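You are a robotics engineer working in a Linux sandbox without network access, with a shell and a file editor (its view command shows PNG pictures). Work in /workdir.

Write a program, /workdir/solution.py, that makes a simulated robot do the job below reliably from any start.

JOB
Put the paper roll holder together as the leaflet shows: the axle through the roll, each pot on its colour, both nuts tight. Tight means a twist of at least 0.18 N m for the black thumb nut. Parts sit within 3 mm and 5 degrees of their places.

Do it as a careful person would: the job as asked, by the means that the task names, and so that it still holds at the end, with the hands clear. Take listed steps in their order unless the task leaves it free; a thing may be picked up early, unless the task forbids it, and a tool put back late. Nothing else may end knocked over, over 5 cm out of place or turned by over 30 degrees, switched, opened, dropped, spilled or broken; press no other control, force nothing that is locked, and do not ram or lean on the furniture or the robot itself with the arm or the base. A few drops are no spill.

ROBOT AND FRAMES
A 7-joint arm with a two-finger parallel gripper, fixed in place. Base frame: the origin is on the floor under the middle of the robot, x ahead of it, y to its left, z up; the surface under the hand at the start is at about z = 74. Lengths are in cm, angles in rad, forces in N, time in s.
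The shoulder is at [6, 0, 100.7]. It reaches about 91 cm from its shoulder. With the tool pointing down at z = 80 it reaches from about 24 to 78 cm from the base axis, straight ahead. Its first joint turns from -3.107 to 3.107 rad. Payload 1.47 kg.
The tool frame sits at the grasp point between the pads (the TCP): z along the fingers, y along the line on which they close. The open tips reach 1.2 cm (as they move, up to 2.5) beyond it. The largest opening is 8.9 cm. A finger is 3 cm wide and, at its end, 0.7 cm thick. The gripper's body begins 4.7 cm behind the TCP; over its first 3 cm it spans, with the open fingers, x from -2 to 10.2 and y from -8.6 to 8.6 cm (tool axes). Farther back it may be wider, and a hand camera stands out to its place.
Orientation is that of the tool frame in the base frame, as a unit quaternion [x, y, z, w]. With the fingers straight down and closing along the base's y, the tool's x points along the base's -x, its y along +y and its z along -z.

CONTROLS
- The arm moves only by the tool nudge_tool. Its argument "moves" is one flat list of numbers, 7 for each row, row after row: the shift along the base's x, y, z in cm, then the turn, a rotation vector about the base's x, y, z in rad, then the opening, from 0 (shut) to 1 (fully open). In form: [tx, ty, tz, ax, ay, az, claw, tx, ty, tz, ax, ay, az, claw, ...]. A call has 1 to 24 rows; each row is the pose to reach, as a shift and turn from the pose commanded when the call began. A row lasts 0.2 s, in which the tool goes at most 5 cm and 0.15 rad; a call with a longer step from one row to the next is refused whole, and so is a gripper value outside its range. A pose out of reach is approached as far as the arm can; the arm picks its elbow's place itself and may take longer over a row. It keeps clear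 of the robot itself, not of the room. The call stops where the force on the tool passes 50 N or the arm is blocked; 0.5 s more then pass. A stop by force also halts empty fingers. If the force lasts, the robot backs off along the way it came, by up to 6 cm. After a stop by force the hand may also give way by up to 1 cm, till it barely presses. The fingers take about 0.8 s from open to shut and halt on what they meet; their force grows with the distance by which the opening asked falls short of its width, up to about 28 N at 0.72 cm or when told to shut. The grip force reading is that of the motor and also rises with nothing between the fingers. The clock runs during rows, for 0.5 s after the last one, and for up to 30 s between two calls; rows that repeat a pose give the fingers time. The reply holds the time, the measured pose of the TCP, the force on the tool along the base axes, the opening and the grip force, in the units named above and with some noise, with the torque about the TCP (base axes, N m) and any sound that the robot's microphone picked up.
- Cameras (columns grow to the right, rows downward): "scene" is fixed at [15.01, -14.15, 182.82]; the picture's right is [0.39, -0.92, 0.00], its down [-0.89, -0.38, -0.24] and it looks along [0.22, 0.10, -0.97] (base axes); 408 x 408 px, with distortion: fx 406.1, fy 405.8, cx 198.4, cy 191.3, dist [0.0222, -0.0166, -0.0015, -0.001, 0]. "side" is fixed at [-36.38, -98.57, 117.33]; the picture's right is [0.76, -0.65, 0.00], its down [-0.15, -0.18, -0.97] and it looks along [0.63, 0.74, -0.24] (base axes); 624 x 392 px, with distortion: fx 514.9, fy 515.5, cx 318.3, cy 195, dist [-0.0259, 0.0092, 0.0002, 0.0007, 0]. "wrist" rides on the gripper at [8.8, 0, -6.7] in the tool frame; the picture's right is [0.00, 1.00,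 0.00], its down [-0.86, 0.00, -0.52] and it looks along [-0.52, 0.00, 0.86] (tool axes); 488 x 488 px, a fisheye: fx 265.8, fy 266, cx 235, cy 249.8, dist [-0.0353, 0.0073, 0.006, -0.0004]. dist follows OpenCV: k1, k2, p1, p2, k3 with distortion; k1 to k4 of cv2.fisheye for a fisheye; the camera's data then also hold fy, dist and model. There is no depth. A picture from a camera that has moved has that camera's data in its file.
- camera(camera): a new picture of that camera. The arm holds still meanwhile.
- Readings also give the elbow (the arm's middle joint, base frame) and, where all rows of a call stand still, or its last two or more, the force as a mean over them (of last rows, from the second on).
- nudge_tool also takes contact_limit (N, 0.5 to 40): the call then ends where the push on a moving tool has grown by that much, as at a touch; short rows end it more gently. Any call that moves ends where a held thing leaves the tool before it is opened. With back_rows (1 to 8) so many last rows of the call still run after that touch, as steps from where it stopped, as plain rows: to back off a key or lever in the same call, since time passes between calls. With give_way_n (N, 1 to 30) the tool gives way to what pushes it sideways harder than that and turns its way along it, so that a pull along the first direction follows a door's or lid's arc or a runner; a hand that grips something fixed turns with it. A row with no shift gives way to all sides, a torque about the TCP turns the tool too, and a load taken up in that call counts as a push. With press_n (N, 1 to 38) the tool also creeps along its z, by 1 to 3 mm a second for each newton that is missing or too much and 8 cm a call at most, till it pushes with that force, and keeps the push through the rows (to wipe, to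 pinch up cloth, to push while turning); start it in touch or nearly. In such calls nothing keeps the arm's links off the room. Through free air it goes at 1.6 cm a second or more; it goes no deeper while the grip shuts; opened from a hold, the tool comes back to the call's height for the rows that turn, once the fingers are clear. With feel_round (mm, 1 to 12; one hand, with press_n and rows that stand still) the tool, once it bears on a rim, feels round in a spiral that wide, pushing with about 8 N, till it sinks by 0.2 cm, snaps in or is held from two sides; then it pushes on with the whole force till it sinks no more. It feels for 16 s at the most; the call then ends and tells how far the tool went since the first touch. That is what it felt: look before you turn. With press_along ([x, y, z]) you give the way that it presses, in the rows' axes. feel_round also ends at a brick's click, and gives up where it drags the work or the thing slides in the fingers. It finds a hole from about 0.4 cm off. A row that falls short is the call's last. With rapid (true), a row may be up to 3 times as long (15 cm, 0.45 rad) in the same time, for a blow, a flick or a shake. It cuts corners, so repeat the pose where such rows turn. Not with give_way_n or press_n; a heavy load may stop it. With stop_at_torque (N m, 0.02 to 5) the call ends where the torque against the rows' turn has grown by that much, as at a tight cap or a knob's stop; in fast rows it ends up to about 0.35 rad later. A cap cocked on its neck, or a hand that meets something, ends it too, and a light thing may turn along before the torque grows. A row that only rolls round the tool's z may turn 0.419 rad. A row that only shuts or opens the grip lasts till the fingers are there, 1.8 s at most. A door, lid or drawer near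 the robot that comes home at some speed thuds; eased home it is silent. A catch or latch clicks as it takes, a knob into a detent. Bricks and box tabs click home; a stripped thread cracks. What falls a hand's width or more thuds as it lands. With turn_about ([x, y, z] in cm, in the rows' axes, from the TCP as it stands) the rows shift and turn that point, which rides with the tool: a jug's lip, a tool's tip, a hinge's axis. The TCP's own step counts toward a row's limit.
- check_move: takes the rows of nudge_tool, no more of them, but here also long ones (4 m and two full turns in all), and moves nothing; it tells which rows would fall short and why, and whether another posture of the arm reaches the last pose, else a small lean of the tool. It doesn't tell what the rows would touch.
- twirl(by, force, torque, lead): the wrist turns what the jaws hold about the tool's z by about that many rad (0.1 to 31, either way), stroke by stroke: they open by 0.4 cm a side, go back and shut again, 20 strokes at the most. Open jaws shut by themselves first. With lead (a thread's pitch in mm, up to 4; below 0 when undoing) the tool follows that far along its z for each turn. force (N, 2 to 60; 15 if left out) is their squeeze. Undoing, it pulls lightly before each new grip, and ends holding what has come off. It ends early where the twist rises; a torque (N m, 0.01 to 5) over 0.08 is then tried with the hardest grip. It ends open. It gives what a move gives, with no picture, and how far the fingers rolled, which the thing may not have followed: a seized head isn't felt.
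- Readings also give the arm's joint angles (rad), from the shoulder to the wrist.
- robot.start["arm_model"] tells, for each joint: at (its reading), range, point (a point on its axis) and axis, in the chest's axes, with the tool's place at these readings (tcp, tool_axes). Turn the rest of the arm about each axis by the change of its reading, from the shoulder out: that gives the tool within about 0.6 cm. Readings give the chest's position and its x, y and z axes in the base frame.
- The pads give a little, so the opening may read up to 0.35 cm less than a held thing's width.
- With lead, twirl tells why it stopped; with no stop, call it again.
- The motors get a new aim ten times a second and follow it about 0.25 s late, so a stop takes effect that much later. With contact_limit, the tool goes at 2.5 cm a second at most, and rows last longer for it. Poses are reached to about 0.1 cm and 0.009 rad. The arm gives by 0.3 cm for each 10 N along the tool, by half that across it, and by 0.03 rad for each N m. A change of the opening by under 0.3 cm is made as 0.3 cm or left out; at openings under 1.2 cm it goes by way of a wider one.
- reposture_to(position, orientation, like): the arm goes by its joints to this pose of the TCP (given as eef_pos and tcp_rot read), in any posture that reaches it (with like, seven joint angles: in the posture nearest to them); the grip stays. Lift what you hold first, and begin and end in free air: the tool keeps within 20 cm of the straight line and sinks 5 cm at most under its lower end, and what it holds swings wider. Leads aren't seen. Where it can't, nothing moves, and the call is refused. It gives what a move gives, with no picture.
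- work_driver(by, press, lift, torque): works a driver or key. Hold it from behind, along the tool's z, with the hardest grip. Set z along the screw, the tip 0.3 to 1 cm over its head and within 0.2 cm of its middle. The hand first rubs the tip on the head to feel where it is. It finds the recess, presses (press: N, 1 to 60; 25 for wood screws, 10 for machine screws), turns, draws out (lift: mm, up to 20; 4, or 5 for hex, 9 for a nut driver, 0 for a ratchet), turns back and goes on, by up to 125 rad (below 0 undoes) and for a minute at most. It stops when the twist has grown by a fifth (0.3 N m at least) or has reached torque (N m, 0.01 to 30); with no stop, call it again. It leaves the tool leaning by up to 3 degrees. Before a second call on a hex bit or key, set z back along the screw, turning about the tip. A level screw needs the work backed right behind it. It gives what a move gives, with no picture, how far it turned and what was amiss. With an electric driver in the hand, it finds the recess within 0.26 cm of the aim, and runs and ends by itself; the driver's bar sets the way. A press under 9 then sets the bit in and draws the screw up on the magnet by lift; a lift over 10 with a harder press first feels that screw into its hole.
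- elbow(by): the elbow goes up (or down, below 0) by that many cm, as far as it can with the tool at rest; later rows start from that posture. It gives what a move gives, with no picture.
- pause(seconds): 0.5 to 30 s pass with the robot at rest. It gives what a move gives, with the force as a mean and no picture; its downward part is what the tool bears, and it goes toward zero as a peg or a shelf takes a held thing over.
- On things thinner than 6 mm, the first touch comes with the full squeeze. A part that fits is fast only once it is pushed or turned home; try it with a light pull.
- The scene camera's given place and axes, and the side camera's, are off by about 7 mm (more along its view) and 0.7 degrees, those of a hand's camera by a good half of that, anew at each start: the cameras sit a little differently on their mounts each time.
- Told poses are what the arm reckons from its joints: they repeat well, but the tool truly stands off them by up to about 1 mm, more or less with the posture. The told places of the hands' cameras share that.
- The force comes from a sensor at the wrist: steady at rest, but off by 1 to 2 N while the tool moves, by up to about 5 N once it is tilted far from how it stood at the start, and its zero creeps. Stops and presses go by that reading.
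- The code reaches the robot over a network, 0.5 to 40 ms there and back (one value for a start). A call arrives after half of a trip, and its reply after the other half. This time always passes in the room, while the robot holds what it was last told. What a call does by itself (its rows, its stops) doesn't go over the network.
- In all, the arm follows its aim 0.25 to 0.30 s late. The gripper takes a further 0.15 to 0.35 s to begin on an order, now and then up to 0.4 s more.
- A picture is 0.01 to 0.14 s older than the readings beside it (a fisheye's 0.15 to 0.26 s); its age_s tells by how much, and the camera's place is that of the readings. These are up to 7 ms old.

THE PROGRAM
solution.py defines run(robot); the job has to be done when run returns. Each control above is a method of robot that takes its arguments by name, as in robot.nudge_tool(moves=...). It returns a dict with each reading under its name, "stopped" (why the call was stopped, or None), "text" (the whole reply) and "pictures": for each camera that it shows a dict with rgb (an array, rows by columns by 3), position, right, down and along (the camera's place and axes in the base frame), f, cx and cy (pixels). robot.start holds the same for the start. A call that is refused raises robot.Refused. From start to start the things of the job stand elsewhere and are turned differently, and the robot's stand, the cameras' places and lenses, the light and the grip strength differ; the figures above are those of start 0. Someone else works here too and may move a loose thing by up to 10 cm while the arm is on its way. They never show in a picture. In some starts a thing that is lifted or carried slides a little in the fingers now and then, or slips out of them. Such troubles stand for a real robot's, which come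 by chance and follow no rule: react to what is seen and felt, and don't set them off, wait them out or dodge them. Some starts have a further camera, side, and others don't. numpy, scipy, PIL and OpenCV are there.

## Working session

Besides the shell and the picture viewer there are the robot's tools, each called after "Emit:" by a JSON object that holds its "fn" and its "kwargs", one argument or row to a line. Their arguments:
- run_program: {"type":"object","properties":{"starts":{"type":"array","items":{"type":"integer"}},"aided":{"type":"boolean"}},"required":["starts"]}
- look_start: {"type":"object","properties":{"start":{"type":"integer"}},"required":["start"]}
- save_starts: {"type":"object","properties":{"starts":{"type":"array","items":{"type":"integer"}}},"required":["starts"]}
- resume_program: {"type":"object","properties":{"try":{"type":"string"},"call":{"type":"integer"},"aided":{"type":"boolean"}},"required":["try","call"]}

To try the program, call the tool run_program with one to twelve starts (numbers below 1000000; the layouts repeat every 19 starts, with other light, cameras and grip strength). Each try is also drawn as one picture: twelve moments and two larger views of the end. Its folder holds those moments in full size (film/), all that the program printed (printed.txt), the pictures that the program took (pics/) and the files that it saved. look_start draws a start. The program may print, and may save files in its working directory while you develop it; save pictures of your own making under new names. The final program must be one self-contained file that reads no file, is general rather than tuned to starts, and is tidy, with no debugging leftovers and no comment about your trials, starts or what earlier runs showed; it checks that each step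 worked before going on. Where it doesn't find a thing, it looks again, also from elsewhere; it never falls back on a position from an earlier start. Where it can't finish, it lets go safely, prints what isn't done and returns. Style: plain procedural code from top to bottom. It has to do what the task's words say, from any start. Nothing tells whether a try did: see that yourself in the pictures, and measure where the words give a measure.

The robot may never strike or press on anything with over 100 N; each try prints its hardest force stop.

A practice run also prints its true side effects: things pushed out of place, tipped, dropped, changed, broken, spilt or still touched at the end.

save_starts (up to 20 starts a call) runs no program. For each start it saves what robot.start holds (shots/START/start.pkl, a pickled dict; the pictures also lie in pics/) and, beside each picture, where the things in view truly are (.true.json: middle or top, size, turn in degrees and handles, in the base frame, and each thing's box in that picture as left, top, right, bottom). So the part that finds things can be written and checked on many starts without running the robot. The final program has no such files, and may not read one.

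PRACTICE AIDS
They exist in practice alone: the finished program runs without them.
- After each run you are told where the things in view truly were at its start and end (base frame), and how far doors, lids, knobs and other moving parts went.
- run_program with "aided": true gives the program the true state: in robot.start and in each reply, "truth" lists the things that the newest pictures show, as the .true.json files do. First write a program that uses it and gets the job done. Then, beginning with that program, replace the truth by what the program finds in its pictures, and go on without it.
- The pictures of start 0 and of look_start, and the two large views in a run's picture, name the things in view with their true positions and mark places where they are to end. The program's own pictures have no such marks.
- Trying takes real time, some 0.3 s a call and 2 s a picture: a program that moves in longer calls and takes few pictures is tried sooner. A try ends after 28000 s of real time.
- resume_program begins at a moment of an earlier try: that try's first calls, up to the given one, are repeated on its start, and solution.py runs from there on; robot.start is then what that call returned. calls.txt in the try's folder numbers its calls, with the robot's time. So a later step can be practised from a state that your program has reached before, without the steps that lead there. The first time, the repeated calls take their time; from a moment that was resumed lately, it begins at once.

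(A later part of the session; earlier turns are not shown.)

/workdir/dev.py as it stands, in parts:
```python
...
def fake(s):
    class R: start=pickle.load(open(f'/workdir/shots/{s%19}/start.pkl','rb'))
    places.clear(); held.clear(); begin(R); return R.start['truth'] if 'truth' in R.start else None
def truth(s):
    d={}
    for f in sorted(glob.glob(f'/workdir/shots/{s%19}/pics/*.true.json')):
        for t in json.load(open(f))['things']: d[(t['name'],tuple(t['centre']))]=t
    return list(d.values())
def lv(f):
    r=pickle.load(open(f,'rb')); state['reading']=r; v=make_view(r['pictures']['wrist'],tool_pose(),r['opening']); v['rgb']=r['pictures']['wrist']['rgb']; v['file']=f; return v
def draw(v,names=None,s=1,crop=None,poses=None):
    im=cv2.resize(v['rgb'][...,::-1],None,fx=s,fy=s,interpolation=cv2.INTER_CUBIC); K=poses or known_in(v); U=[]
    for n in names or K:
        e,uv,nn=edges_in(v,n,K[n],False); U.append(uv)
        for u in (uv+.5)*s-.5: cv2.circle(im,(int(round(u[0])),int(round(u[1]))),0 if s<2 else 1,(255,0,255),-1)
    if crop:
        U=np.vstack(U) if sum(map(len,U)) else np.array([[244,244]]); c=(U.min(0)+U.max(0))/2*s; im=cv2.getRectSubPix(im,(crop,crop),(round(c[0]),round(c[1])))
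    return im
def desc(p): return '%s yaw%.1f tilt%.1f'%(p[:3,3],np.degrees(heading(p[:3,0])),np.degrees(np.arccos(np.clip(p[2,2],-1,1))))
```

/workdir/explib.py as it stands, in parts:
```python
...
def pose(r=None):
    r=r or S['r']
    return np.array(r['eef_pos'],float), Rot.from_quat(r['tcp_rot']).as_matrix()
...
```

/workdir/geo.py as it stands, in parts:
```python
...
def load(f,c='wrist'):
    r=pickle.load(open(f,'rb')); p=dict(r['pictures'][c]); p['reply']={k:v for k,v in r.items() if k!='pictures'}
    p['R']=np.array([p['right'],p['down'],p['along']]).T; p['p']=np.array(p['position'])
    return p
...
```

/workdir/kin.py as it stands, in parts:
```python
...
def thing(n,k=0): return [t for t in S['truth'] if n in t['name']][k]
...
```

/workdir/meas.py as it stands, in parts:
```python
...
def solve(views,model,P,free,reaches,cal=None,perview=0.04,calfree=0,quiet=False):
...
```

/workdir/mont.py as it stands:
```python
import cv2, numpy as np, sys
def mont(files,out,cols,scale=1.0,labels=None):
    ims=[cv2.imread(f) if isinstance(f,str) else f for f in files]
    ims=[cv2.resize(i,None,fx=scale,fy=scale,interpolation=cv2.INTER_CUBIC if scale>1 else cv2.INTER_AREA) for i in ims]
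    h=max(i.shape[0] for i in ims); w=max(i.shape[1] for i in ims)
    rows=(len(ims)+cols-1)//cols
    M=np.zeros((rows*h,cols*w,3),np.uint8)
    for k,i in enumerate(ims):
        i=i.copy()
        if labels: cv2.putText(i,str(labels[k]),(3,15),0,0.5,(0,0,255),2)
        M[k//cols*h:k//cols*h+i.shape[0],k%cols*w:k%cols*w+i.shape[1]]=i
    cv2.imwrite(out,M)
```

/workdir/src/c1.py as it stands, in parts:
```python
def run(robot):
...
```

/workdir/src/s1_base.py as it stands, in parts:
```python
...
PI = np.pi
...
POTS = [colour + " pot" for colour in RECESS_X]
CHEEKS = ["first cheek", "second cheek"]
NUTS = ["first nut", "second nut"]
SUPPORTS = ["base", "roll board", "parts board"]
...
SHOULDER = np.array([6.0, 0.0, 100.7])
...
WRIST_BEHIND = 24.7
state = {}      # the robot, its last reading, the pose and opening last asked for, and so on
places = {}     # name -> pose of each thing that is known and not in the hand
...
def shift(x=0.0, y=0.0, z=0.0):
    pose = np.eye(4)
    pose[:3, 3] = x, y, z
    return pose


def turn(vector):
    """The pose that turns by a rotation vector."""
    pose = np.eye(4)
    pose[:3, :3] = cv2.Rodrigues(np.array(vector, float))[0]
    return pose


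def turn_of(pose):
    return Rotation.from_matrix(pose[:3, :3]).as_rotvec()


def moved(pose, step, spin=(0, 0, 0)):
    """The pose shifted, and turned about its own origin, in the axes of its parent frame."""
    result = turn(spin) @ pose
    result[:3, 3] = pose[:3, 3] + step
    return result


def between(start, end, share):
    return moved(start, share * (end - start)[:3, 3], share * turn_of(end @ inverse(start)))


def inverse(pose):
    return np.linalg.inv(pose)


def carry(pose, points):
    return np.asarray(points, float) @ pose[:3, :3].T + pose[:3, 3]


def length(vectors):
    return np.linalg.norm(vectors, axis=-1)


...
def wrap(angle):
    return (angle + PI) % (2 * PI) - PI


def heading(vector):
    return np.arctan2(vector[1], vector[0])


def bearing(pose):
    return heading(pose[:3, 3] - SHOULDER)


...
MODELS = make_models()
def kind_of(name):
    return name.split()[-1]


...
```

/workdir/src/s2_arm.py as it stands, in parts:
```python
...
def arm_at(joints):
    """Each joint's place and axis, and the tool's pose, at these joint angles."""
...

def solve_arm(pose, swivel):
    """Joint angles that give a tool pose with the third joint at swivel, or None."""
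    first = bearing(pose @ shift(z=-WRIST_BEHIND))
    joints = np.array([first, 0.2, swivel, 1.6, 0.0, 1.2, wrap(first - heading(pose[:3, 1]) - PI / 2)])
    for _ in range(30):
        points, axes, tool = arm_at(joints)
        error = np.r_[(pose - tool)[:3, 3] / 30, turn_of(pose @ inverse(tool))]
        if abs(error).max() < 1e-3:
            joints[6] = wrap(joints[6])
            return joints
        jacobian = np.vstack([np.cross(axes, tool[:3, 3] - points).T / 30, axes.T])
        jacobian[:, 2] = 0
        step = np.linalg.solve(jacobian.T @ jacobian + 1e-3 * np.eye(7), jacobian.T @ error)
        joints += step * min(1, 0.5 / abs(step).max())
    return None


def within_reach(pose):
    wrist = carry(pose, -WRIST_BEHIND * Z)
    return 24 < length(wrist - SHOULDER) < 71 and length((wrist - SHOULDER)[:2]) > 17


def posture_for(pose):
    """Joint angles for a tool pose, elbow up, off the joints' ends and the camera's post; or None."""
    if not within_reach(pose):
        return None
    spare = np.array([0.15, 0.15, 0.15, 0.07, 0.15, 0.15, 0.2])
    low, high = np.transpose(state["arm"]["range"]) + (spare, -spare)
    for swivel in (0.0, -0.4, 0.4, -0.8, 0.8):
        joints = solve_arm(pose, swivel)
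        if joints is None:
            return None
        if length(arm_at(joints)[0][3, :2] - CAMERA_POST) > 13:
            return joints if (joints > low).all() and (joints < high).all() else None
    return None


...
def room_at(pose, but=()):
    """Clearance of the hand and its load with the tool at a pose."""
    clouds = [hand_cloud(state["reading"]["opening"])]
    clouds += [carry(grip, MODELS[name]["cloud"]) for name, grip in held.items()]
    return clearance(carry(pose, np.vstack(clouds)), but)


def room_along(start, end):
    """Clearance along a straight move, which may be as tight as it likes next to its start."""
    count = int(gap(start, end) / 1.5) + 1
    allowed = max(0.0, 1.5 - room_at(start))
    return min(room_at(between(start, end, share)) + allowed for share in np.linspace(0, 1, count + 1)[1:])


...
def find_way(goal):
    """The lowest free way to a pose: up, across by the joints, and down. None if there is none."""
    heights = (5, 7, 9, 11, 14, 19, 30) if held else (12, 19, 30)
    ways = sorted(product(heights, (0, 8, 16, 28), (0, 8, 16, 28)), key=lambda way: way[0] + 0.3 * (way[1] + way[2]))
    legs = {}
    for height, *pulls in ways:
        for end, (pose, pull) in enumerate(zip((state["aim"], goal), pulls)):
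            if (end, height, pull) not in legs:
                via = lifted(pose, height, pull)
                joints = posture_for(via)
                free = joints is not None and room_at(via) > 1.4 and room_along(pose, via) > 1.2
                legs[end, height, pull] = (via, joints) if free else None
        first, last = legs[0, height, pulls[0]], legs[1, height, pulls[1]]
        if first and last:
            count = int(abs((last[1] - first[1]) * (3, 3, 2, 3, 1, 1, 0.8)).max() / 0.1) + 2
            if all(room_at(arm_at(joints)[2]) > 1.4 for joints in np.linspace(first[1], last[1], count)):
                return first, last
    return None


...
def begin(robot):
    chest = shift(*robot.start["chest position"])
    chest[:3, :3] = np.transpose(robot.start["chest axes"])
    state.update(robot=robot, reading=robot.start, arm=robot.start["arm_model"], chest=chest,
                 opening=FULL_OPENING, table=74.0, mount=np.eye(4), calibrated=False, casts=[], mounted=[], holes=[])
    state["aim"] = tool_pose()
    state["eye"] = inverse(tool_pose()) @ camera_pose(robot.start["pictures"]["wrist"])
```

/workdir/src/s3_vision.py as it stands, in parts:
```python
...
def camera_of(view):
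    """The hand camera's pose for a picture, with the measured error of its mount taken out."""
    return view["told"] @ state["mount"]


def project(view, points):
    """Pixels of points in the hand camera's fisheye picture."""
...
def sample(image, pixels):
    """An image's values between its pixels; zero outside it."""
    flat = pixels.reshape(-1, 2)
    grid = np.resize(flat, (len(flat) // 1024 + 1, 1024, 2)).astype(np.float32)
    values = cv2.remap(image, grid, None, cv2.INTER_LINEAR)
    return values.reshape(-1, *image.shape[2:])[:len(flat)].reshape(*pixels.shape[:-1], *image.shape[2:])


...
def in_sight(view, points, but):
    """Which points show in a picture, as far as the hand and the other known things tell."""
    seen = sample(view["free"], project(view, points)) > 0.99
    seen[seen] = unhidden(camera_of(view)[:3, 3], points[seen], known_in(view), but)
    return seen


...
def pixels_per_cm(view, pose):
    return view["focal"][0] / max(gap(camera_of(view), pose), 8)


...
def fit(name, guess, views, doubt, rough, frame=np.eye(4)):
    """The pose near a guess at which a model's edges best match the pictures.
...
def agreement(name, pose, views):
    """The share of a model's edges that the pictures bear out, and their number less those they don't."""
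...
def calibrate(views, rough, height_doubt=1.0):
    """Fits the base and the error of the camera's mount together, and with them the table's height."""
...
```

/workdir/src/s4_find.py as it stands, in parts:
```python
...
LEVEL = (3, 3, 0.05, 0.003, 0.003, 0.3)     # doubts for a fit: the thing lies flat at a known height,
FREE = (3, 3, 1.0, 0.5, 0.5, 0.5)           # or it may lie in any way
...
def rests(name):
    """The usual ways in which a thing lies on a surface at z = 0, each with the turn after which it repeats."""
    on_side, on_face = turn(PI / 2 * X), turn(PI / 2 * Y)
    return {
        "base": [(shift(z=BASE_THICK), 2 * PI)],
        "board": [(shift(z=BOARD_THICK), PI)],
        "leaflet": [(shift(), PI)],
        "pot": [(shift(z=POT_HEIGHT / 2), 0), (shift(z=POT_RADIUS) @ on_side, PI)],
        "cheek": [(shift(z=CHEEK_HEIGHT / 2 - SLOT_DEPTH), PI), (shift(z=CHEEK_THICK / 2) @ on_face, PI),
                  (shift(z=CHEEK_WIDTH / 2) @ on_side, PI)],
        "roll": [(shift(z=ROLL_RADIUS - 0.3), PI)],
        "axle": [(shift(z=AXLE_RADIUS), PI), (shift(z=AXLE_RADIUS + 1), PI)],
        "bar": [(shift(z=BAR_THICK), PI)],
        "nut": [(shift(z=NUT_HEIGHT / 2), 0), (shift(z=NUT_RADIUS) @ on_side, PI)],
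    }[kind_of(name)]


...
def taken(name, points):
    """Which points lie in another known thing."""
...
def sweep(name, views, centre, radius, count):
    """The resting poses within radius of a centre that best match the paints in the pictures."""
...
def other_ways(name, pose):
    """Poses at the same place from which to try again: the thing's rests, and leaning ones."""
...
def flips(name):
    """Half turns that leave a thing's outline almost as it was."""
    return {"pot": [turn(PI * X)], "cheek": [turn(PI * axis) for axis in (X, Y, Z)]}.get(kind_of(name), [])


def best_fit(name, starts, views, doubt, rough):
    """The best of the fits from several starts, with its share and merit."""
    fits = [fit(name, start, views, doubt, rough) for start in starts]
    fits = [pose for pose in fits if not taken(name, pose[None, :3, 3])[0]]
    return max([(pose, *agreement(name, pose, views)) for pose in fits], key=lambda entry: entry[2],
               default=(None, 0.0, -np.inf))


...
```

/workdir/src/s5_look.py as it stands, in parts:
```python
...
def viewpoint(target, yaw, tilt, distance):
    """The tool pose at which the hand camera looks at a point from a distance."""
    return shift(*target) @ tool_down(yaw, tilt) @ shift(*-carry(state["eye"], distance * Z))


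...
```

```bash
cd /workdir; grep -h -v '^   \.' runs/013_start{21,24,30}/log.txt | grep -E 'base|touch'; grep -h touch runs/013_*/log.txt; grep -h -v '^   \.' runs/013_*/log.txt | grep -E ' [01]$'; python3 - <<'E'
from dev import *
for s in (4,7):
    fake(s); print(state['reading']['joint angles'],state['arm']['range'], posture_for(state['aim']))
E
```

```text
[4 t5 c2] base [33.79 45.14 76.3 ] yaw57.3 tilt0.0
[19 t19 c4] base [32.14 45.27 76.48] yaw53.1 tilt0.1 (np.float64(0.9238972799906692), np.float64(1119.8192726179511))
[30 t31 c5] base [32.21 45.42 76.39] yaw53.0 tilt0.1 (np.float64(0.9213890147410687), np.float64(1730.469073114463))
[36 t46 c5] touch 76.25871772623765 [-0.1, -0.4, 0.3]
[38 t49 c5] base [32.21 45.44 76.26] yaw53.1 tilt0.1 (np.float64(0.9160368752528316), np.float64(1712.2194796789033))
[4 t6 c2] base [42.78  8.08 76.3 ] yaw91.7 tilt0.0
[20 t20 c3] base [43.2   7.19 76.5 ] yaw87.5 tilt0.0 (np.float64(0.9156880865616815), np.float64(764.6598381342811))
[31 t38 c4] base [43.23  7.25 76.32] yaw87.6 tilt0.1 (np.float64(0.9340218800226304), np.float64(1464.166187068457))
[36 t48 c4] touch 76.19871772623765 [-0.2, 0.2, 0.5]
[38 t51 c4] base [43.24  7.25 76.2 ] yaw87.6 tilt0.1 (np.float64(0.9340345439917282), np.float64(1464.204495574978))
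[4 t5 c2] base [29.71 38.88 76.3 ] yaw-50.6 tilt0.0
[19 t18 c3] base [29.67 38.66 76.49] yaw-47.5 tilt0.1 (np.float64(0.9196250782875325), np.float64(1144.4763157867164))
[30 t32 c4] base [29.58 38.8  76.37] yaw-47.3 tilt0.1 (np.float64(0.9186370632577815), np.float64(1774.7285585572185))
[35 t43 c4] touch 76.21871772623764 [-0.1, 0.5, 0.5]
[37 t46 c5] base [29.6  38.81 76.22] yaw-47.3 tilt0.2 (np.float64(0.9217500994492833), np.float64(1786.989376713885))
[36 t46 c5] touch 76.25871772623765 [-0.1, -0.4, 0.3]
[35 t47 c4] touch 76.25871772623765 [0.2, -0.1, 0.4]
[36 t48 c4] touch 76.19871772623765 [-0.2, 0.2, 0.5]
[38 t46 c4] touch 76.21871772623764 [0.3, -0.4, 0.3]
[35 t47 c4] touch 76.20871772623764 [-0.1, -0.1, -0.1]
[35 t43 c4] touch 76.21871772623764 [-0.1, 0.5, 0.5]
[36 t48 c4] touch 76.22871772623765 [0.0, 0.1, 0.3]
[36 t49 c5] touch 76.21871772623764 [-0.4, 0.1, 0.1]
[35 t44 c4] touch 76.19871772623765 [0.1, 0.0, 0.3]
[36 t47 c4] touch 76.18871772623764 [0.0, 0.2, 0.7]
[0.609, -0.093, 0.003, 1.976, 0.0, 1.26, -2.527] [[-3.05433, 3.05433], [-2.02458, 2.05949], [-3.05433, 3.05433], [-0.05236, 3.15905], [-3.05433, 3.05433], [-1.65806, 3.10669], [-3.05433, 3.05433]] [ 0.61 -0.09  0.    1.98  0.    1.26 -2.53]
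[-0.59, -0.002, -0.023, 1.724, 0.0, 1.417, 2.529] [[-3.05433, 3.05433], [-2.02458, 2.05949], [-3.05433, 3.05433], [-0.05236, 3.15905], [-3.05433, 3.05433], [-1.65806, 3.10669], [-3.05433, 3.05433]] [-0.61 -0.    0.    1.72 -0.    1.42  2.53]
```

```bash
cd /workdir; python3 - <<'E'
from dev import *
ims=[]
for s in (25,31):
    for k in (1,3,5):
        ims.append(pickle.load(open(f'runs/013_start{s}/v{k:03d}.pkl','rb'))['pictures']['wrist']['rgb'][:420,:,::-1].copy())
mont(ims,'v/a.png',3)
E
```

```text
(no output)
```

View /workdir/v/a.png

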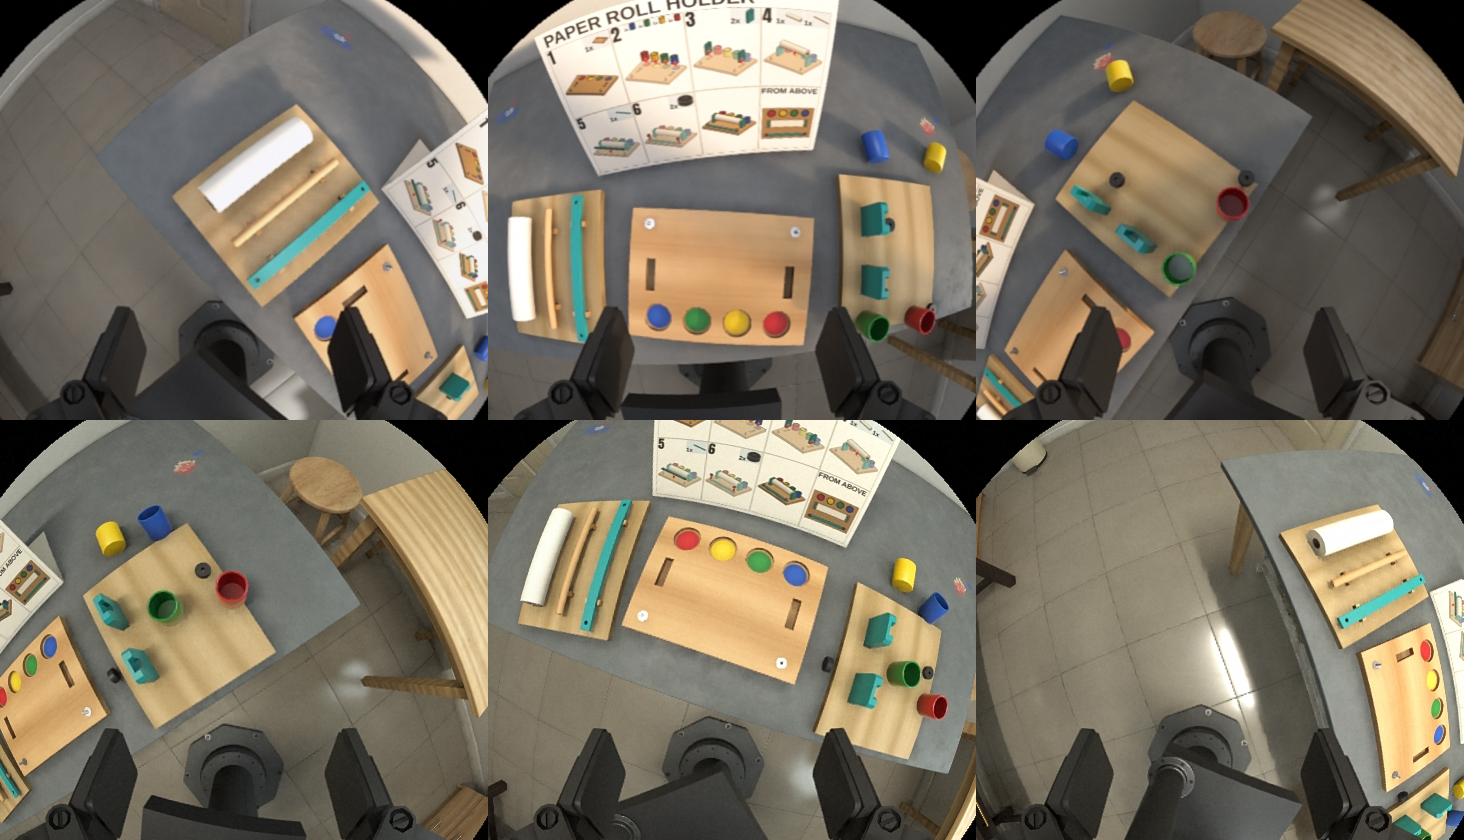

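Emit:
{"fn": "save_starts", "kwargs": {
  "starts": [23,26]
}}

```text
shots/23: start.pkl, pics/000_scene.true.json, pics/000_wrist.true.json, pics/000_side.true.json
shots/26: start.pkl, pics/000_scene.true.json, pics/000_wrist.true.json, pics/000_side.true.json
```

```bash
cd /workdir; python3 - <<'E'
from dev import *
for s in (23,26):
    class R: start=pickle.load(open(f'/workdir/shots/{s}/start.pkl','rb'))
    places.clear(); begin(R)
    print(state['reading']['joint angles'], posture_for(state['aim']), desc(state['aim']))
    a=bearing(state['aim']); spot = carry(shift(*SHOULDER[:2], state["table"]) @ turn(a * Z), 42 * X); p=viewpoint(spot,a,.54,47); print(desc(p),posture_for(p))
    print(find_way(p) is not None)
print(state['eye'])
E
```

```text
[1.449, -0.738, -0.93, 2.059, -0.571, 1.578, -2.48] None [ 43.61   4.59 106.58] yaw180.0 tilt180.0
[ 44.     4.71 110.72] yaw7.0 tilt149.1 [ 0.12 -0.74  0.    2.48 -0.    0.87  0.  ]
False
[-1.581, -0.899, 0.796, 2.119, 0.6, 1.712, 2.224] None [ 38.12  -8.98 108.37] yaw180.0 tilt180.0
[ 42.78 -10.31 110.67] yaw-15.6 tilt149.1 [-0.27 -0.75  0.    2.48  0.    0.87 -0.  ]
False
[[ 0.   -0.86 -0.52  8.7 ]
 [ 1.    0.    0.   -0.07]
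 [ 0.   -0.52  0.86 -6.83]
 [ 0.    0.    0.    1.  ]]
```

```bash
cd /workdir; python3 - <<'E'
p='src/s2_arm.py'; s=open(p).read()
a=s.index('def solve_arm'); b=s.index('def within_reach')
s=s[:a]+'''def solve_arm(pose, joints):
    """Joint angles near the given ones, with the same third one, that give a tool pose; or None."""
    joints = np.array(joints, float)
    for _ in range(30):
        points, axes, tool = arm_at(joints)
        error = np.r_[(pose - tool)[:3, 3] / 30, turn_of(pose @ inverse(tool))]
        if abs(error).max() < 1e-3:
            return joints
        jacobian = np.vstack([np.cross(axes, tool[:3, 3] - points).T / 30, axes.T])
        jacobian[:, 2] = 0
        step = np.linalg.solve(jacobian.T @ jacobian + 1e-3 * np.eye(7), jacobian.T @ error)
        joints += step * min(1, 0.5 / abs(step).max())
    return None


'''+s[b:]
s=s.replace('''    for swivel in (0.0, -0.4, 0.4, -0.8, 0.8):
        joints = solve_arm(pose, swivel)
        if joints is None:
            return None
''','''    first = bearing(pose @ shift(z=-WRIST_BEHIND))
    for swivel in (0.0, -0.4, 0.4, -0.8, 0.8):
        joints = solve_arm(pose, [first, 0.2, swivel, 1.6, 0.0, 1.2, first - heading(pose[:3, 1]) - PI / 2])
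        if joints is None:
            return None
        joints[6] = wrap(joints[6])
''')
s=s.replace('''                joints = posture_for(via)
                free = joints is not None and room_at(via) > 1.4 and room_along(pose, via) > 1.2
''','''                joints = posture_for(via) if end else solve_arm(via, state["reading"]["joint angles"])
                free = joints is not None and room_at(via) > 1.4 and room_along(pose, via) > 1.2
''')
open(p,'w').write(s)

p='src/s4_find.py'; s=open(p).read()
a=s.index('def best_fit')
s=s[:a]+'''def clearest(views, name, pose):
    """The three nearest pictures that show a thing."""
    points = carry(pose, MODELS[name]["cloud"][::5])
    worth = [in_sight(view, points, [name]).mean() * pixels_per_cm(view, pose) for view in views]
    return [views[index] for index in np.argsort(worth)[::-1][:3]]


def best_fit(name, starts, views, doubt, rough):
    """The best of the fits from several starts, with its share and merit."""
    fits = [fit(name, start, views, doubt, rough) for start in starts]
    fits = [pose for pose in fits if not taken(name, pose[None, :3, 3])[0]]
    return max([(pose, *agreement(name, pose, views)) for pose in fits], key=lambda entry: entry[2],
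               default=(None, 0.0, -np.inf))


def refine(name, guess, views, enough, rough=1.2):
    """The pose, share and merit of a thing near a guess; below enough, other ways to lie there are tried."""
    views = clearest(views, name, guess)
    if name in SUPPORTS + ["leaflet"]:
        return best_fit(name, [guess], views, LEVEL, 2 * rough)
    best = best_fit(name, [guess], views, FREE, rough)
    if best[1] < enough:
        best = max(best, best_fit(name, other_ways(name, guess), views, FREE, rough), key=lambda entry: entry[2])
    if best[0] is not None:
        ways = [best[0] @ flip for flip in flips(name)]
        best = max(best, best_fit(name, ways, views, FREE, 0), key=lambda entry: entry[2])
    return best


def search(name, views, centre, radius, hints=()):
    """The likeliest poses of a thing within radius of a centre, the best first, each with share and merit."""
    starts = [*hints, *sweep(name, views, centre, radius, 8 if name in NUTS + ["axle"] else 3)]
    found = [refine(name, start, views, 0) for start in starts]
    if max([share for _, share, _ in found], default=0) < 0.75:
        found[:2] = [refine(name, start, views, 1) for start in starts[:2]]
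    return sorted([entry for entry in found if entry[0] is not None], key=lambda entry: -entry[1])
'''
s=s.replace('''"leaflet": [(shift(), PI)],''','''"leaflet": [(shift(), 2 * PI)],''')
open(p,'w').write(s)
E
cat > t4.py <<'E'
from dev import *
KEY={'base':'holder base','leaflet':'leaflet','bar':'guide bar','roll':'drawing','axle':'axle','board':'board','cheek':'cheek','nut':'nut'}
def near_truth(T,n,p):
    T=[t for t in T if (n.split()[0]+' crayon' if 'pot' in n else KEY[kind_of(n)]) in t['name']]
    return min(T,key=lambda t:length(np.array(t['centre'])[:2]-p[:2,3])) if T else None
def err(T,n,p):
    t=near_truth(T,n,p)
    if t is None: return 99,'no truth '+desc(p)
    d=p[:3,3]-t['centre']
    if n in SUPPORTS+['leaflet']: d[2]=0
    return length(d),'e%.2f t%.0f/%d y%.0f/%d'%(length(d),np.degrees(np.arccos(np.clip(p[2,2],-1,1))),t['tilt'],np.degrees(heading(p[:3,0])),t['yaw'])
def load(run):
    s=int(run.split('start')[1]); fake(s); F=sorted(glob.glob(f'runs/{run}/v*.pkl')); D=[pickle.load(open(f,'rb')) for f in F]
    T=pickle.load(open(f'runs/{run}/truth.pkl','rb')); state['mount']=D[-1]['mount']; state['table']=D[-1]['table']+.06; places['base']=moved(D[-1]['places']['base'],.06*Z); state['calibrated']=True
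    V=[lv(f) for f in F]
    for v,d in zip(V,D): v['tag']=d['tag']
    calibrate([v for v in V if isinstance(v['tag'],str)],0,0.01)
    return V,T
def find_all(V,T,out):
    for n in ['leaflet','bar','roll','roll board','parts board','axle']+POTS+CHEEKS+NUTS:
        t0=time.time(); c,r,h=places['base'][:3,3],70,[]
        if n=='leaflet': r=45
        if n in('roll board','axle'):
            c,r=places['roll'][:3,3],15; mid=between(places['bar'],places['roll'],.5)[:3,3]
            h=[shift(*mid[:2],state['table']+(1.8 if n!='axle' else 3.6))@turn(heading(places['bar'][:3,0])*Z)]
        R=search(n,V,c,r,h)
        if R: places[n]=R[0][0]
        e,tx=err(T,n,R[0][0]) if R else (99,'none')
        if e>0.5 or R[0][1]<.7 or time.time()-t0>4: out.append('%-12s %s %s %.1fs'%(n,tx,' '.join('%.2f'%e[1] for e in R),time.time()-t0))
if __name__=='__main__':
  for s in sys.argv[1:]:
    V,T=load('013_start'+s); out=[]; t0=time.time()
    find_all([v for v in V if isinstance(v['tag'],str)],T,out); print('==',s,'%.0fs'%(time.time()-t0)); print('\n'.join(out),flush=True)
    pickle.dump(dict(places),open(f'v/places{s}.pkl','wb'))
E
export OMP_NUM_THREADS=1; (python3 t4.py 21 22 24 25 27 > o1.txt 2>&1 &) ; python3 t4.py 30 31 33 36 37 > o2.txt 2>&1; sleep 5; cat o1.txt o2.txt
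```

```text
== 21 98s
leaflet      e10.07 t0/0 y54/-46 0.29 0.16 0.06 1.2s
bar          e0.22 t10/0 y46/46 0.79 0.40 0.00 4.5s
roll board   e65.02 t0/0 y46/-46 0.84 0.84 0.2s
axle         e15.21 t2/0 y136/46 0.77 0.65 0.61 0.43 0.40 0.30 4.7s
red pot      e1.17 t171/0 y9/62 0.70 0.44 0.10 2.0s
blue pot     e0.63 t166/0 y9/169 0.74 0.42 2.0s
first cheek  e0.08 t0/0 y-46/-46 0.88 0.71 0.27 5.5s
second cheek e0.08 t0/0 y-45/-46 0.82 0.27 0.03 11.0s
first nut    e0.16 t7/0 y2/-73 0.90 0.60 0.54 0.53 0.36 0.29 0.25 0.24 28.0s
second nut   e0.66 t73/0 y1/-78 0.60 0.54 0.53 0.48 0.42 0.36 0.29 0.24 32.8s
== 22 83s
leaflet      e0.21 t0/0 y-3/-93 0.59 0.31 0.20 1.8s
bar          e0.16 t0/0 y1/1 0.87 0.25 0.07 4.7s
roll         e0.16 t1/0 y1/1 0.92 0.33 0.00 4.7s
axle         e0.45 t2/0 y1/1 0.71 0.66 0.28 0.22 0.19 0.19 6.8s
red pot      e0.52 t11/0 y-177/-121 0.47 0.38 0.00 2.3s
green pot    e0.17 t1/0 y-5/-7 0.52 0.15 0.02 3.0s
blue pot     e0.79 t14/0 y2/7 0.58 0.25 0.00 2.6s
first cheek  e0.16 t0/0 y-91/-92 0.85 0.84 0.26 7.4s
second cheek e0.14 t0/0 y-91/-92 0.84 0.37 0.26 7.1s
first nut    e0.12 t9/0 y6/-46 0.89 0.78 0.62 0.62 0.57 0.55 0.51 0.39 19.5s
second nut   e0.20 t107/59 y88/53 0.78 0.62 0.62 0.57 0.55 0.51 0.39 0.20 19.6s
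== 24 72s
leaflet      e0.48 t0/0 y-176/-90 0.46 0.21 2.3s
bar          e0.10 t2/0 y8/8 0.86 0.13 0.04 5.7s
axle         e14.85 t2/0 y98/8 0.71 0.71 0.52 0.31 0.28 0.21 0.20 5.8s
red pot      e0.31 t4/0 y2/95 0.60 0.06 2.3s
green pot    e1.06 t160/0 y-121/26 0.74 0.11 0.06 2.5s
blue pot     e0.49 t8/0 y2/46 0.60 0.47 0.13 2.4s
first cheek  e0.14 t1/0 y-85/-85 0.92 0.88 0.10 5.7s
second cheek e0.12 t0/0 y-85/-85 0.88 0.10 5.8s
first nut    e0.20 t25/180 y-1/-31 0.91 0.89 0.70 0.39 0.38 0.31 0.27 0.19 16.2s
second nut   e0.33 t15/0 y-2/-54 0.89 0.70 0.39 0.38 0.31 0.27 0.19 15.9s
== 25 79s
leaflet      e0.07 t0/0 y2/-88 0.70 1.3s
bar          e0.08 t5/0 y176/-4 0.90 0.44 0.07 5.0s
axle         e14.95 t1/0 y86/-4 0.73 0.69 0.63 0.47 0.35 0.16 6.1s
red pot      e1.79 t176/0 y-4/165 0.59 0.57 2.1s
green pot    e0.16 t2/0 y3/134 0.68 0.56 2.3s
first cheek  e0.08 t0/0 y-94/-94 0.87 0.76 6.8s
second cheek e0.14 t0/0 y-94/-94 0.76 0.36 6.7s
first nut    e0.30 t19/0 y-122/-21 0.87 0.74 0.62 0.58 0.51 0.43 0.40 0.34 22.1s
second nut   e77.09 t91/0 y13/-21 0.74 0.62 0.58 0.51 0.43 0.40 0.34 21.5s
== 30 79s
leaflet      no truth [50.32 59.06 73.98] yaw-124.1 tilt0.0 0.65 0.28 0.10 1.4s
bar          e0.06 t4/0 y50/50 0.92 0.03 0.01 4.6s
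axle         e0.27 t6/0 y51/50 0.58 0.53 0.50 0.37 0.23 5.1s
green pot    e0.28 t2/0 y-5/117 0.55 0.21 2.0s
first cheek  e0.09 t1/0 y-53/-52 0.88 0.83 0.40 5.5s
second cheek e0.15 t0/0 y-53/-52 0.83 0.40 0.25 5.6s
first nut    e0.34 t8/0 y-6/150 0.87 0.71 0.69 0.60 0.57 0.42 0.37 0.30 24.2s
second nut   e24.52 t85/180 y139/19 0.69 0.60 0.57 0.42 0.41 0.37 0.30 0.00 24.3s
== 31 82s
leaflet      no truth [28.1  53.83 74.  ] yaw140.2 tilt0.0 0.10 0.04 0.00 1.6s
bar          e0.15 t1/0 y52/52 0.90 0.32 0.00 6.1s
roll         e0.16 t1/0 y52/52 0.91 0.54 0.35 4.2s
roll board   e67.80 t0/0 y52/-46 0.91 0.91 0.4s
axle         e0.14 t1/0 y52/52 0.70 0.69 0.32 0.28 7.1s
red pot      e0.46 t6/0 y-4/-8 0.56 0.40 0.17 2.3s
green pot    e1.02 t171/0 y-12/-30 0.57 0.14 0.02 2.3s
first cheek  e0.08 t0/0 y-45/-46 0.86 0.83 7.1s
second cheek e0.07 t0/0 y-45/-46 0.83 0.00 7.5s
first nut    e0.16 t90/90 y51/-132 0.76 0.68 0.65 0.62 0.60 0.52 0.46 0.36 19.8s
second nut   e0.14 t26/0 y-111/139 0.87 0.68 0.62 0.60 0.54 0.52 0.46 0.36 19.9s
== 33 73s
leaflet      e1.09 t0/0 y-175/-90 0.37 0.24 1.8s
bar          e0.22 t4/0 y173/-7 0.85 0.41 0.14 5.8s
axle         e0.37 t2/0 y173/-7 0.73 0.72 0.71 0.32 0.24 0.22 7.5s
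red pot      e0.56 t3/0 y3/-53 0.61 0.54 2.1s
yellow pot   e0.53 t4/0 y-1/-24 0.80 0.56 2.1s
green pot    e1.20 t173/0 y5/160 0.60 0.16 0.02 2.2s
blue pot     e0.84 t8/0 y-4/-173 0.57 0.38 0.08 2.2s
first cheek  e0.17 t1/0 y-92/-92 0.93 0.82 0.35 5.5s
second cheek e0.19 t0/0 y-92/-92 0.82 0.35 5.5s
first nut    e0.09 t5/0 y0/-150 0.87 0.62 0.54 0.52 0.50 0.48 0.34 16.4s
second nut   e65.32 t93/90 y13/-2 0.62 0.61 0.54 0.53 0.48 0.34 17.2s
== 36 86s
leaflet      no truth [55.   65.49 73.95] yaw45.0 tilt0.2 0.71 0.17 0.13 1.6s
bar          e0.09 t3/0 y51/51 0.93 0.25 0.07 4.9s
axle         e0.59 t5/0 y50/51 0.53 0.53 0.27 0.16 5.1s
yellow pot   e0.61 t7/0 y0/73 0.60 0.46 0.14 2.2s
green pot    e1.08 t155/0 y-107/177 0.57 0.20 0.16 2.3s
blue pot     e1.28 t148/0 y-6/16 0.53 0.35 0.30 2.5s
first cheek  e0.15 t1/0 y-41/-41 0.70 0.70 0.40 13.1s
second cheek e0.21 t1/0 y-44/-41 0.70 0.40 0.17 13.3s
first nut    e0.27 t5/0 y3/59 0.86 0.40 0.31 0.29 0.27 0.24 0.20 0.18 17.3s
second nut   e0.07 t85/90 y-13/-13 0.68 0.31 0.29 0.27 0.24 0.20 0.18 17.6s
== 37 61s
leaflet      e26.52 t0/0 y-167/-45 0.26 0.21 0.00 1.2s
bar          e0.42 t10/0 y41/41 0.79 0.18 0.01 4.8s
axle         e15.07 t0/0 y131/41 0.68 0.67 0.52 0.52 0.27 0.19 6.0s
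green pot    e0.97 t167/0 y-1/-65 0.80 0.03 0.01 0.8s
blue pot     e0.93 t161/0 y-7/152 0.78 0.26 0.21 0.8s
first cheek  e0.18 t1/0 y-38/-37 0.85 0.78 0.34 5.6s
second cheek e0.55 t9/0 y-37/-37 0.78 0.34 5.3s
first nut    e0.18 t10/0 y-2/48 0.90 0.83 0.38 0.34 0.29 0.29 0.25 15.4s
second nut   e0.15 t6/0 y2/135 0.83 0.50 0.38 0.34 0.29 0.29 0.25 15.5s
```

```bash
cd /workdir; cat > t5.py <<'E'
from t4 import *
NAME={'guide':'bar','drawing':'roll','axle':'axle','cheek':'first cheek','nut':'first nut'}
def name_of(t):
    return t.split()[0]+' pot' if 'pot' in t else [v for k,v in NAME.items() if k in t][0]
def true_places(T):
    P={}; k={'cheek':0,'nut':0}
    for t in T:
        n=t['name']; p=shift(*t['centre'])@turn(np.radians(t['yaw'])*Z)
        if 'pot' in n: P[name_of(n)]=p
        elif 'cheek' in n: P[CHEEKS[k['cheek']]]=p@turn(PI/2*Z)*1; P[CHEEKS[k['cheek']]]=p; k['cheek']+=1
        elif 'thumb' in n: P[NUTS[k['nut']]]=p; k['nut']+=1
        elif any(q in n for q in('guide','drawing','axle')): P[name_of(n)]=p
    return P
if __name__=='__main__':
  kinds=sys.argv[1].split(','); ims=[]; rng=np.random.default_rng(0)
  for s in sys.argv[2:]:
    V,T=load('013_start'+s); P=true_places(T); places.update(P); pl=pickle.load(open(f'v/places{s}.pkl','rb'))
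    for b in SUPPORTS[1:]: places[b]=pl[b]
    for n,p in P.items():
        if kind_of(n) not in kinds: continue
        vs=[v for v in V if not isinstance(v['tag'],str) and length(np.array(v['tag'][1])-p[:3,3])<.2]
        t0=time.time(); g=moved(p,rng.normal(0,.4,3)); r=refine(n,g,vs,0.85); e,tx=err(T,n,r[0])
        print(s,'%-12s'%n,tx,'%.2f'%r[1],r[0][:3,3]-p[:3,3],'%.1fs'%(time.time()-t0)); 
        if e>0.2 or r[1]<0.65: ims+=[draw(v,[n],2,240,{n:r[0]}) for v in vs]
  if ims: mont(ims[:24],'v/a.png',6)
E
export OMP_NUM_THREADS=1; python3 t5.py pot 21 22 25 31 36
```

```text
21 green pot    e0.12 t89/90 y45/45 0.71 [-0.1   0.01  0.07] 0.5s
21 red pot      e0.15 t5/0 y66/62 0.52 [ 0.13 -0.02  0.07] 0.5s
21 blue pot     e0.28 t173/0 y-2/169 0.59 [0.1  0.25 0.08] 0.6s
21 yellow pot   e0.18 t1/0 y-1/-34 0.76 [ 0.05 -0.04  0.17] 0.5s
22 green pot    e0.16 t179/0 y-9/-7 0.65 [0.12 0.04 0.1 ] 0.5s
22 red pot      e0.20 t5/0 y-120/-121 0.62 [ 0.17 -0.07  0.07] 0.5s
22 blue pot     e0.29 t7/0 y10/7 0.47 [-0.02  0.29  0.06] 0.5s
22 yellow pot   e0.26 t5/0 y-4/14 0.66 [ 0.22 -0.07  0.12] 0.5s
25 green pot    e0.07 t1/0 y136/134 0.77 [-0.05  0.03  0.04] 0.5s
25 red pot      e0.14 t0/0 y-16/165 0.74 [-0.09 -0.06  0.09] 0.5s
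25 blue pot     e0.11 t90/90 y94/-86 0.87 [-0.01 -0.03  0.11] 0.5s
25 yellow pot   e0.17 t90/90 y54/-126 0.84 [-0.06 -0.01  0.16] 0.5s
31 green pot    e0.32 t175/0 y-29/-30 0.63 [ 0.04  0.32 -0.06] 0.5s
31 red pot      e0.17 t8/0 y12/-8 0.63 [0.15 0.01 0.09] 0.5s
31 blue pot     e0.21 t30/26 y125/151 0.62 [0.08 0.03 0.2 ] 0.5s
31 yellow pot   e0.06 t90/90 y130/130 0.88 [ 0.01 -0.02  0.05] 0.5s
36 green pot    e0.41 t8/0 y178/177 0.57 [ 0.15  0.36 -0.1 ] 0.5s
36 red pot      e0.11 t90/90 y49/50 0.69 [-0.02  0.07 -0.07] 0.5s
36 blue pot     e0.15 t179/0 y-10/16 0.67 [-0.    0.14 -0.06] 0.5s
36 yellow pot   e0.10 t1/0 y71/73 0.88 [0.07 0.01 0.06] 0.1s
```

View /workdir/v/a.png

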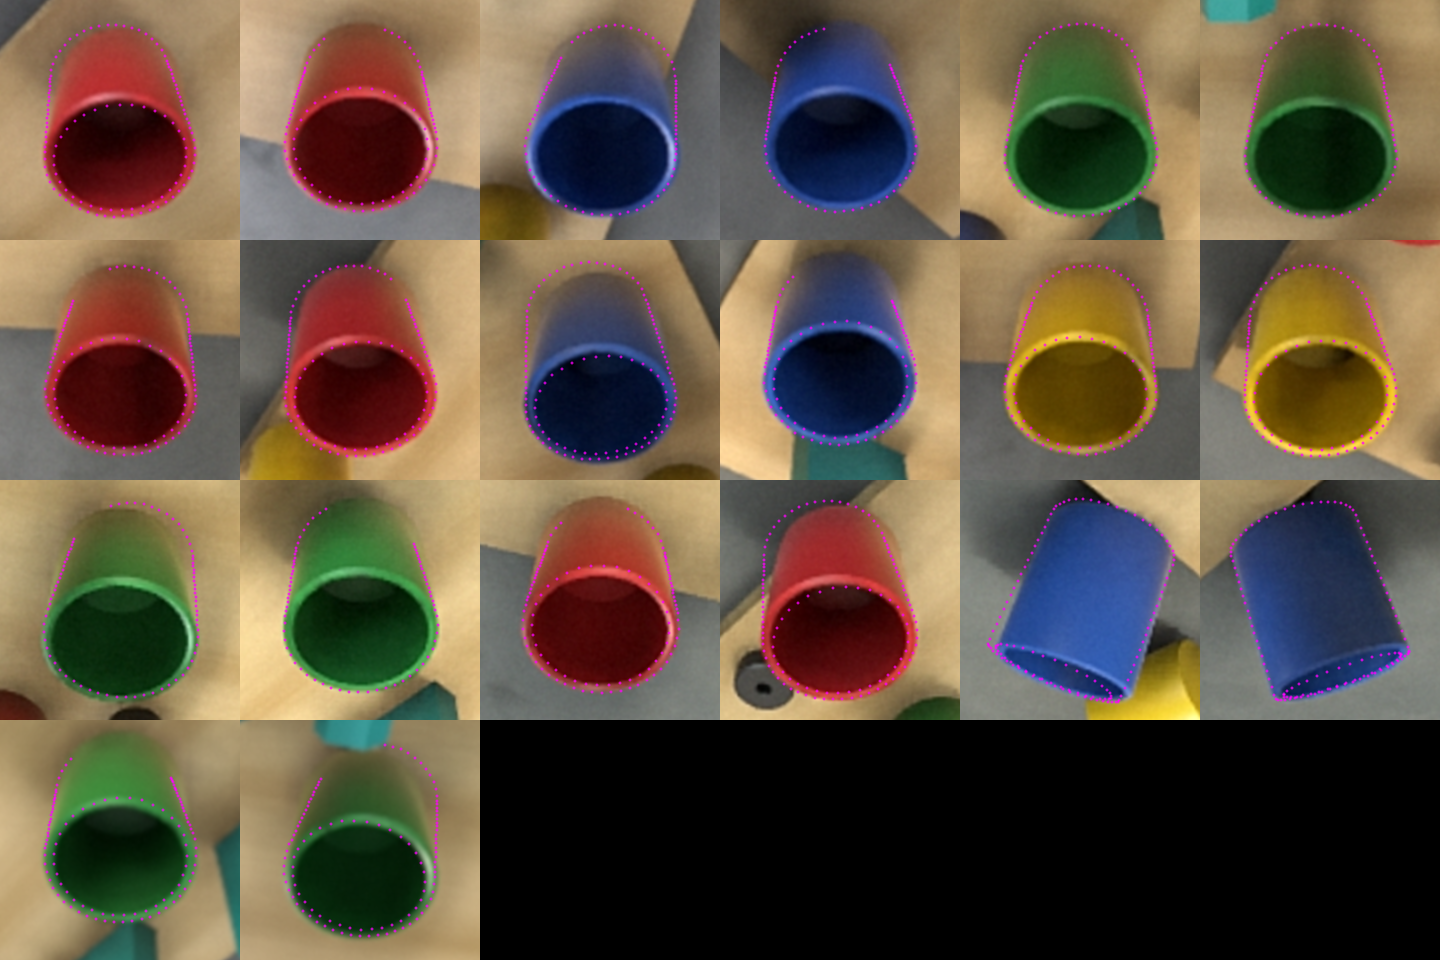

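```bash
cd /workdir; cat > t6.py <<'E'
from t5 import *
import matplotlib; 
E
cat > t6.py <<'E'
from t5 import *
rows=[]; prof={}
for s in sys.argv[1:]:
    V,T=load('013_start'+s); P=true_places(T)
    for n,p in P.items():
        t=near_truth(T,n,p)
        if 'pot' not in n or t['tilt']>1: continue
        vs=[v for v in V if not isinstance(v['tag'],str) and length(np.array(v['tag'][1])-p[:3,3])<.2]
        p=shift(*p[:3,3])
        for v in vs[:1]:
            eye=camera_of(v)[:3,3]; a0=heading(eye-p[:3,3])
            # unwrap of the top plane: angle x radius
            A=a0+np.linspace(-PI,PI,180); R=np.linspace(1.7,3.0,66)
            pts=np.stack([R[:,None]*np.cos(A),R[:,None]*np.sin(A),np.full((66,180),2.8)],-1)
            top=sample(v['rgb'].astype(np.float32),project(v,carry(p,pts)))
            pts[...,2]=-2.8; bot=sample(v['rgb'].astype(np.float32),project(v,carry(p,pts)))
            # side silhouettes
            H=np.linspace(-3.2,3.2,90); d=length((eye-p[:3,3])[:2]); b=np.arccos(2.5/d); sd=[]
            for sg in(1,-1):
                pts=np.stack([R[:,None]*np.cos(a0+sg*b)+0*H,R[:,None]*np.sin(a0+sg*b)+0*H,H+0*R[:,None]],-1); sd.append(sample(v['rgb'].astype(np.float32),project(v,carry(p,pts))))
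            im=np.hstack([top,bot[:,45:135]]+sd); im=cv2.resize(np.clip(im[...,::-1]*1.2,0,255).astype(np.uint8),None,fx=1.5,fy=1.5)
            for r in(2.2,2.5): im[int((r-1.7)/1.3*65*1.5+.5),::6]=255
            rows.append(im)
mont(rows[:16],'v/a.png',2)
E
python3 t6.py 22 24 27 33
```

```text
(no output)
```

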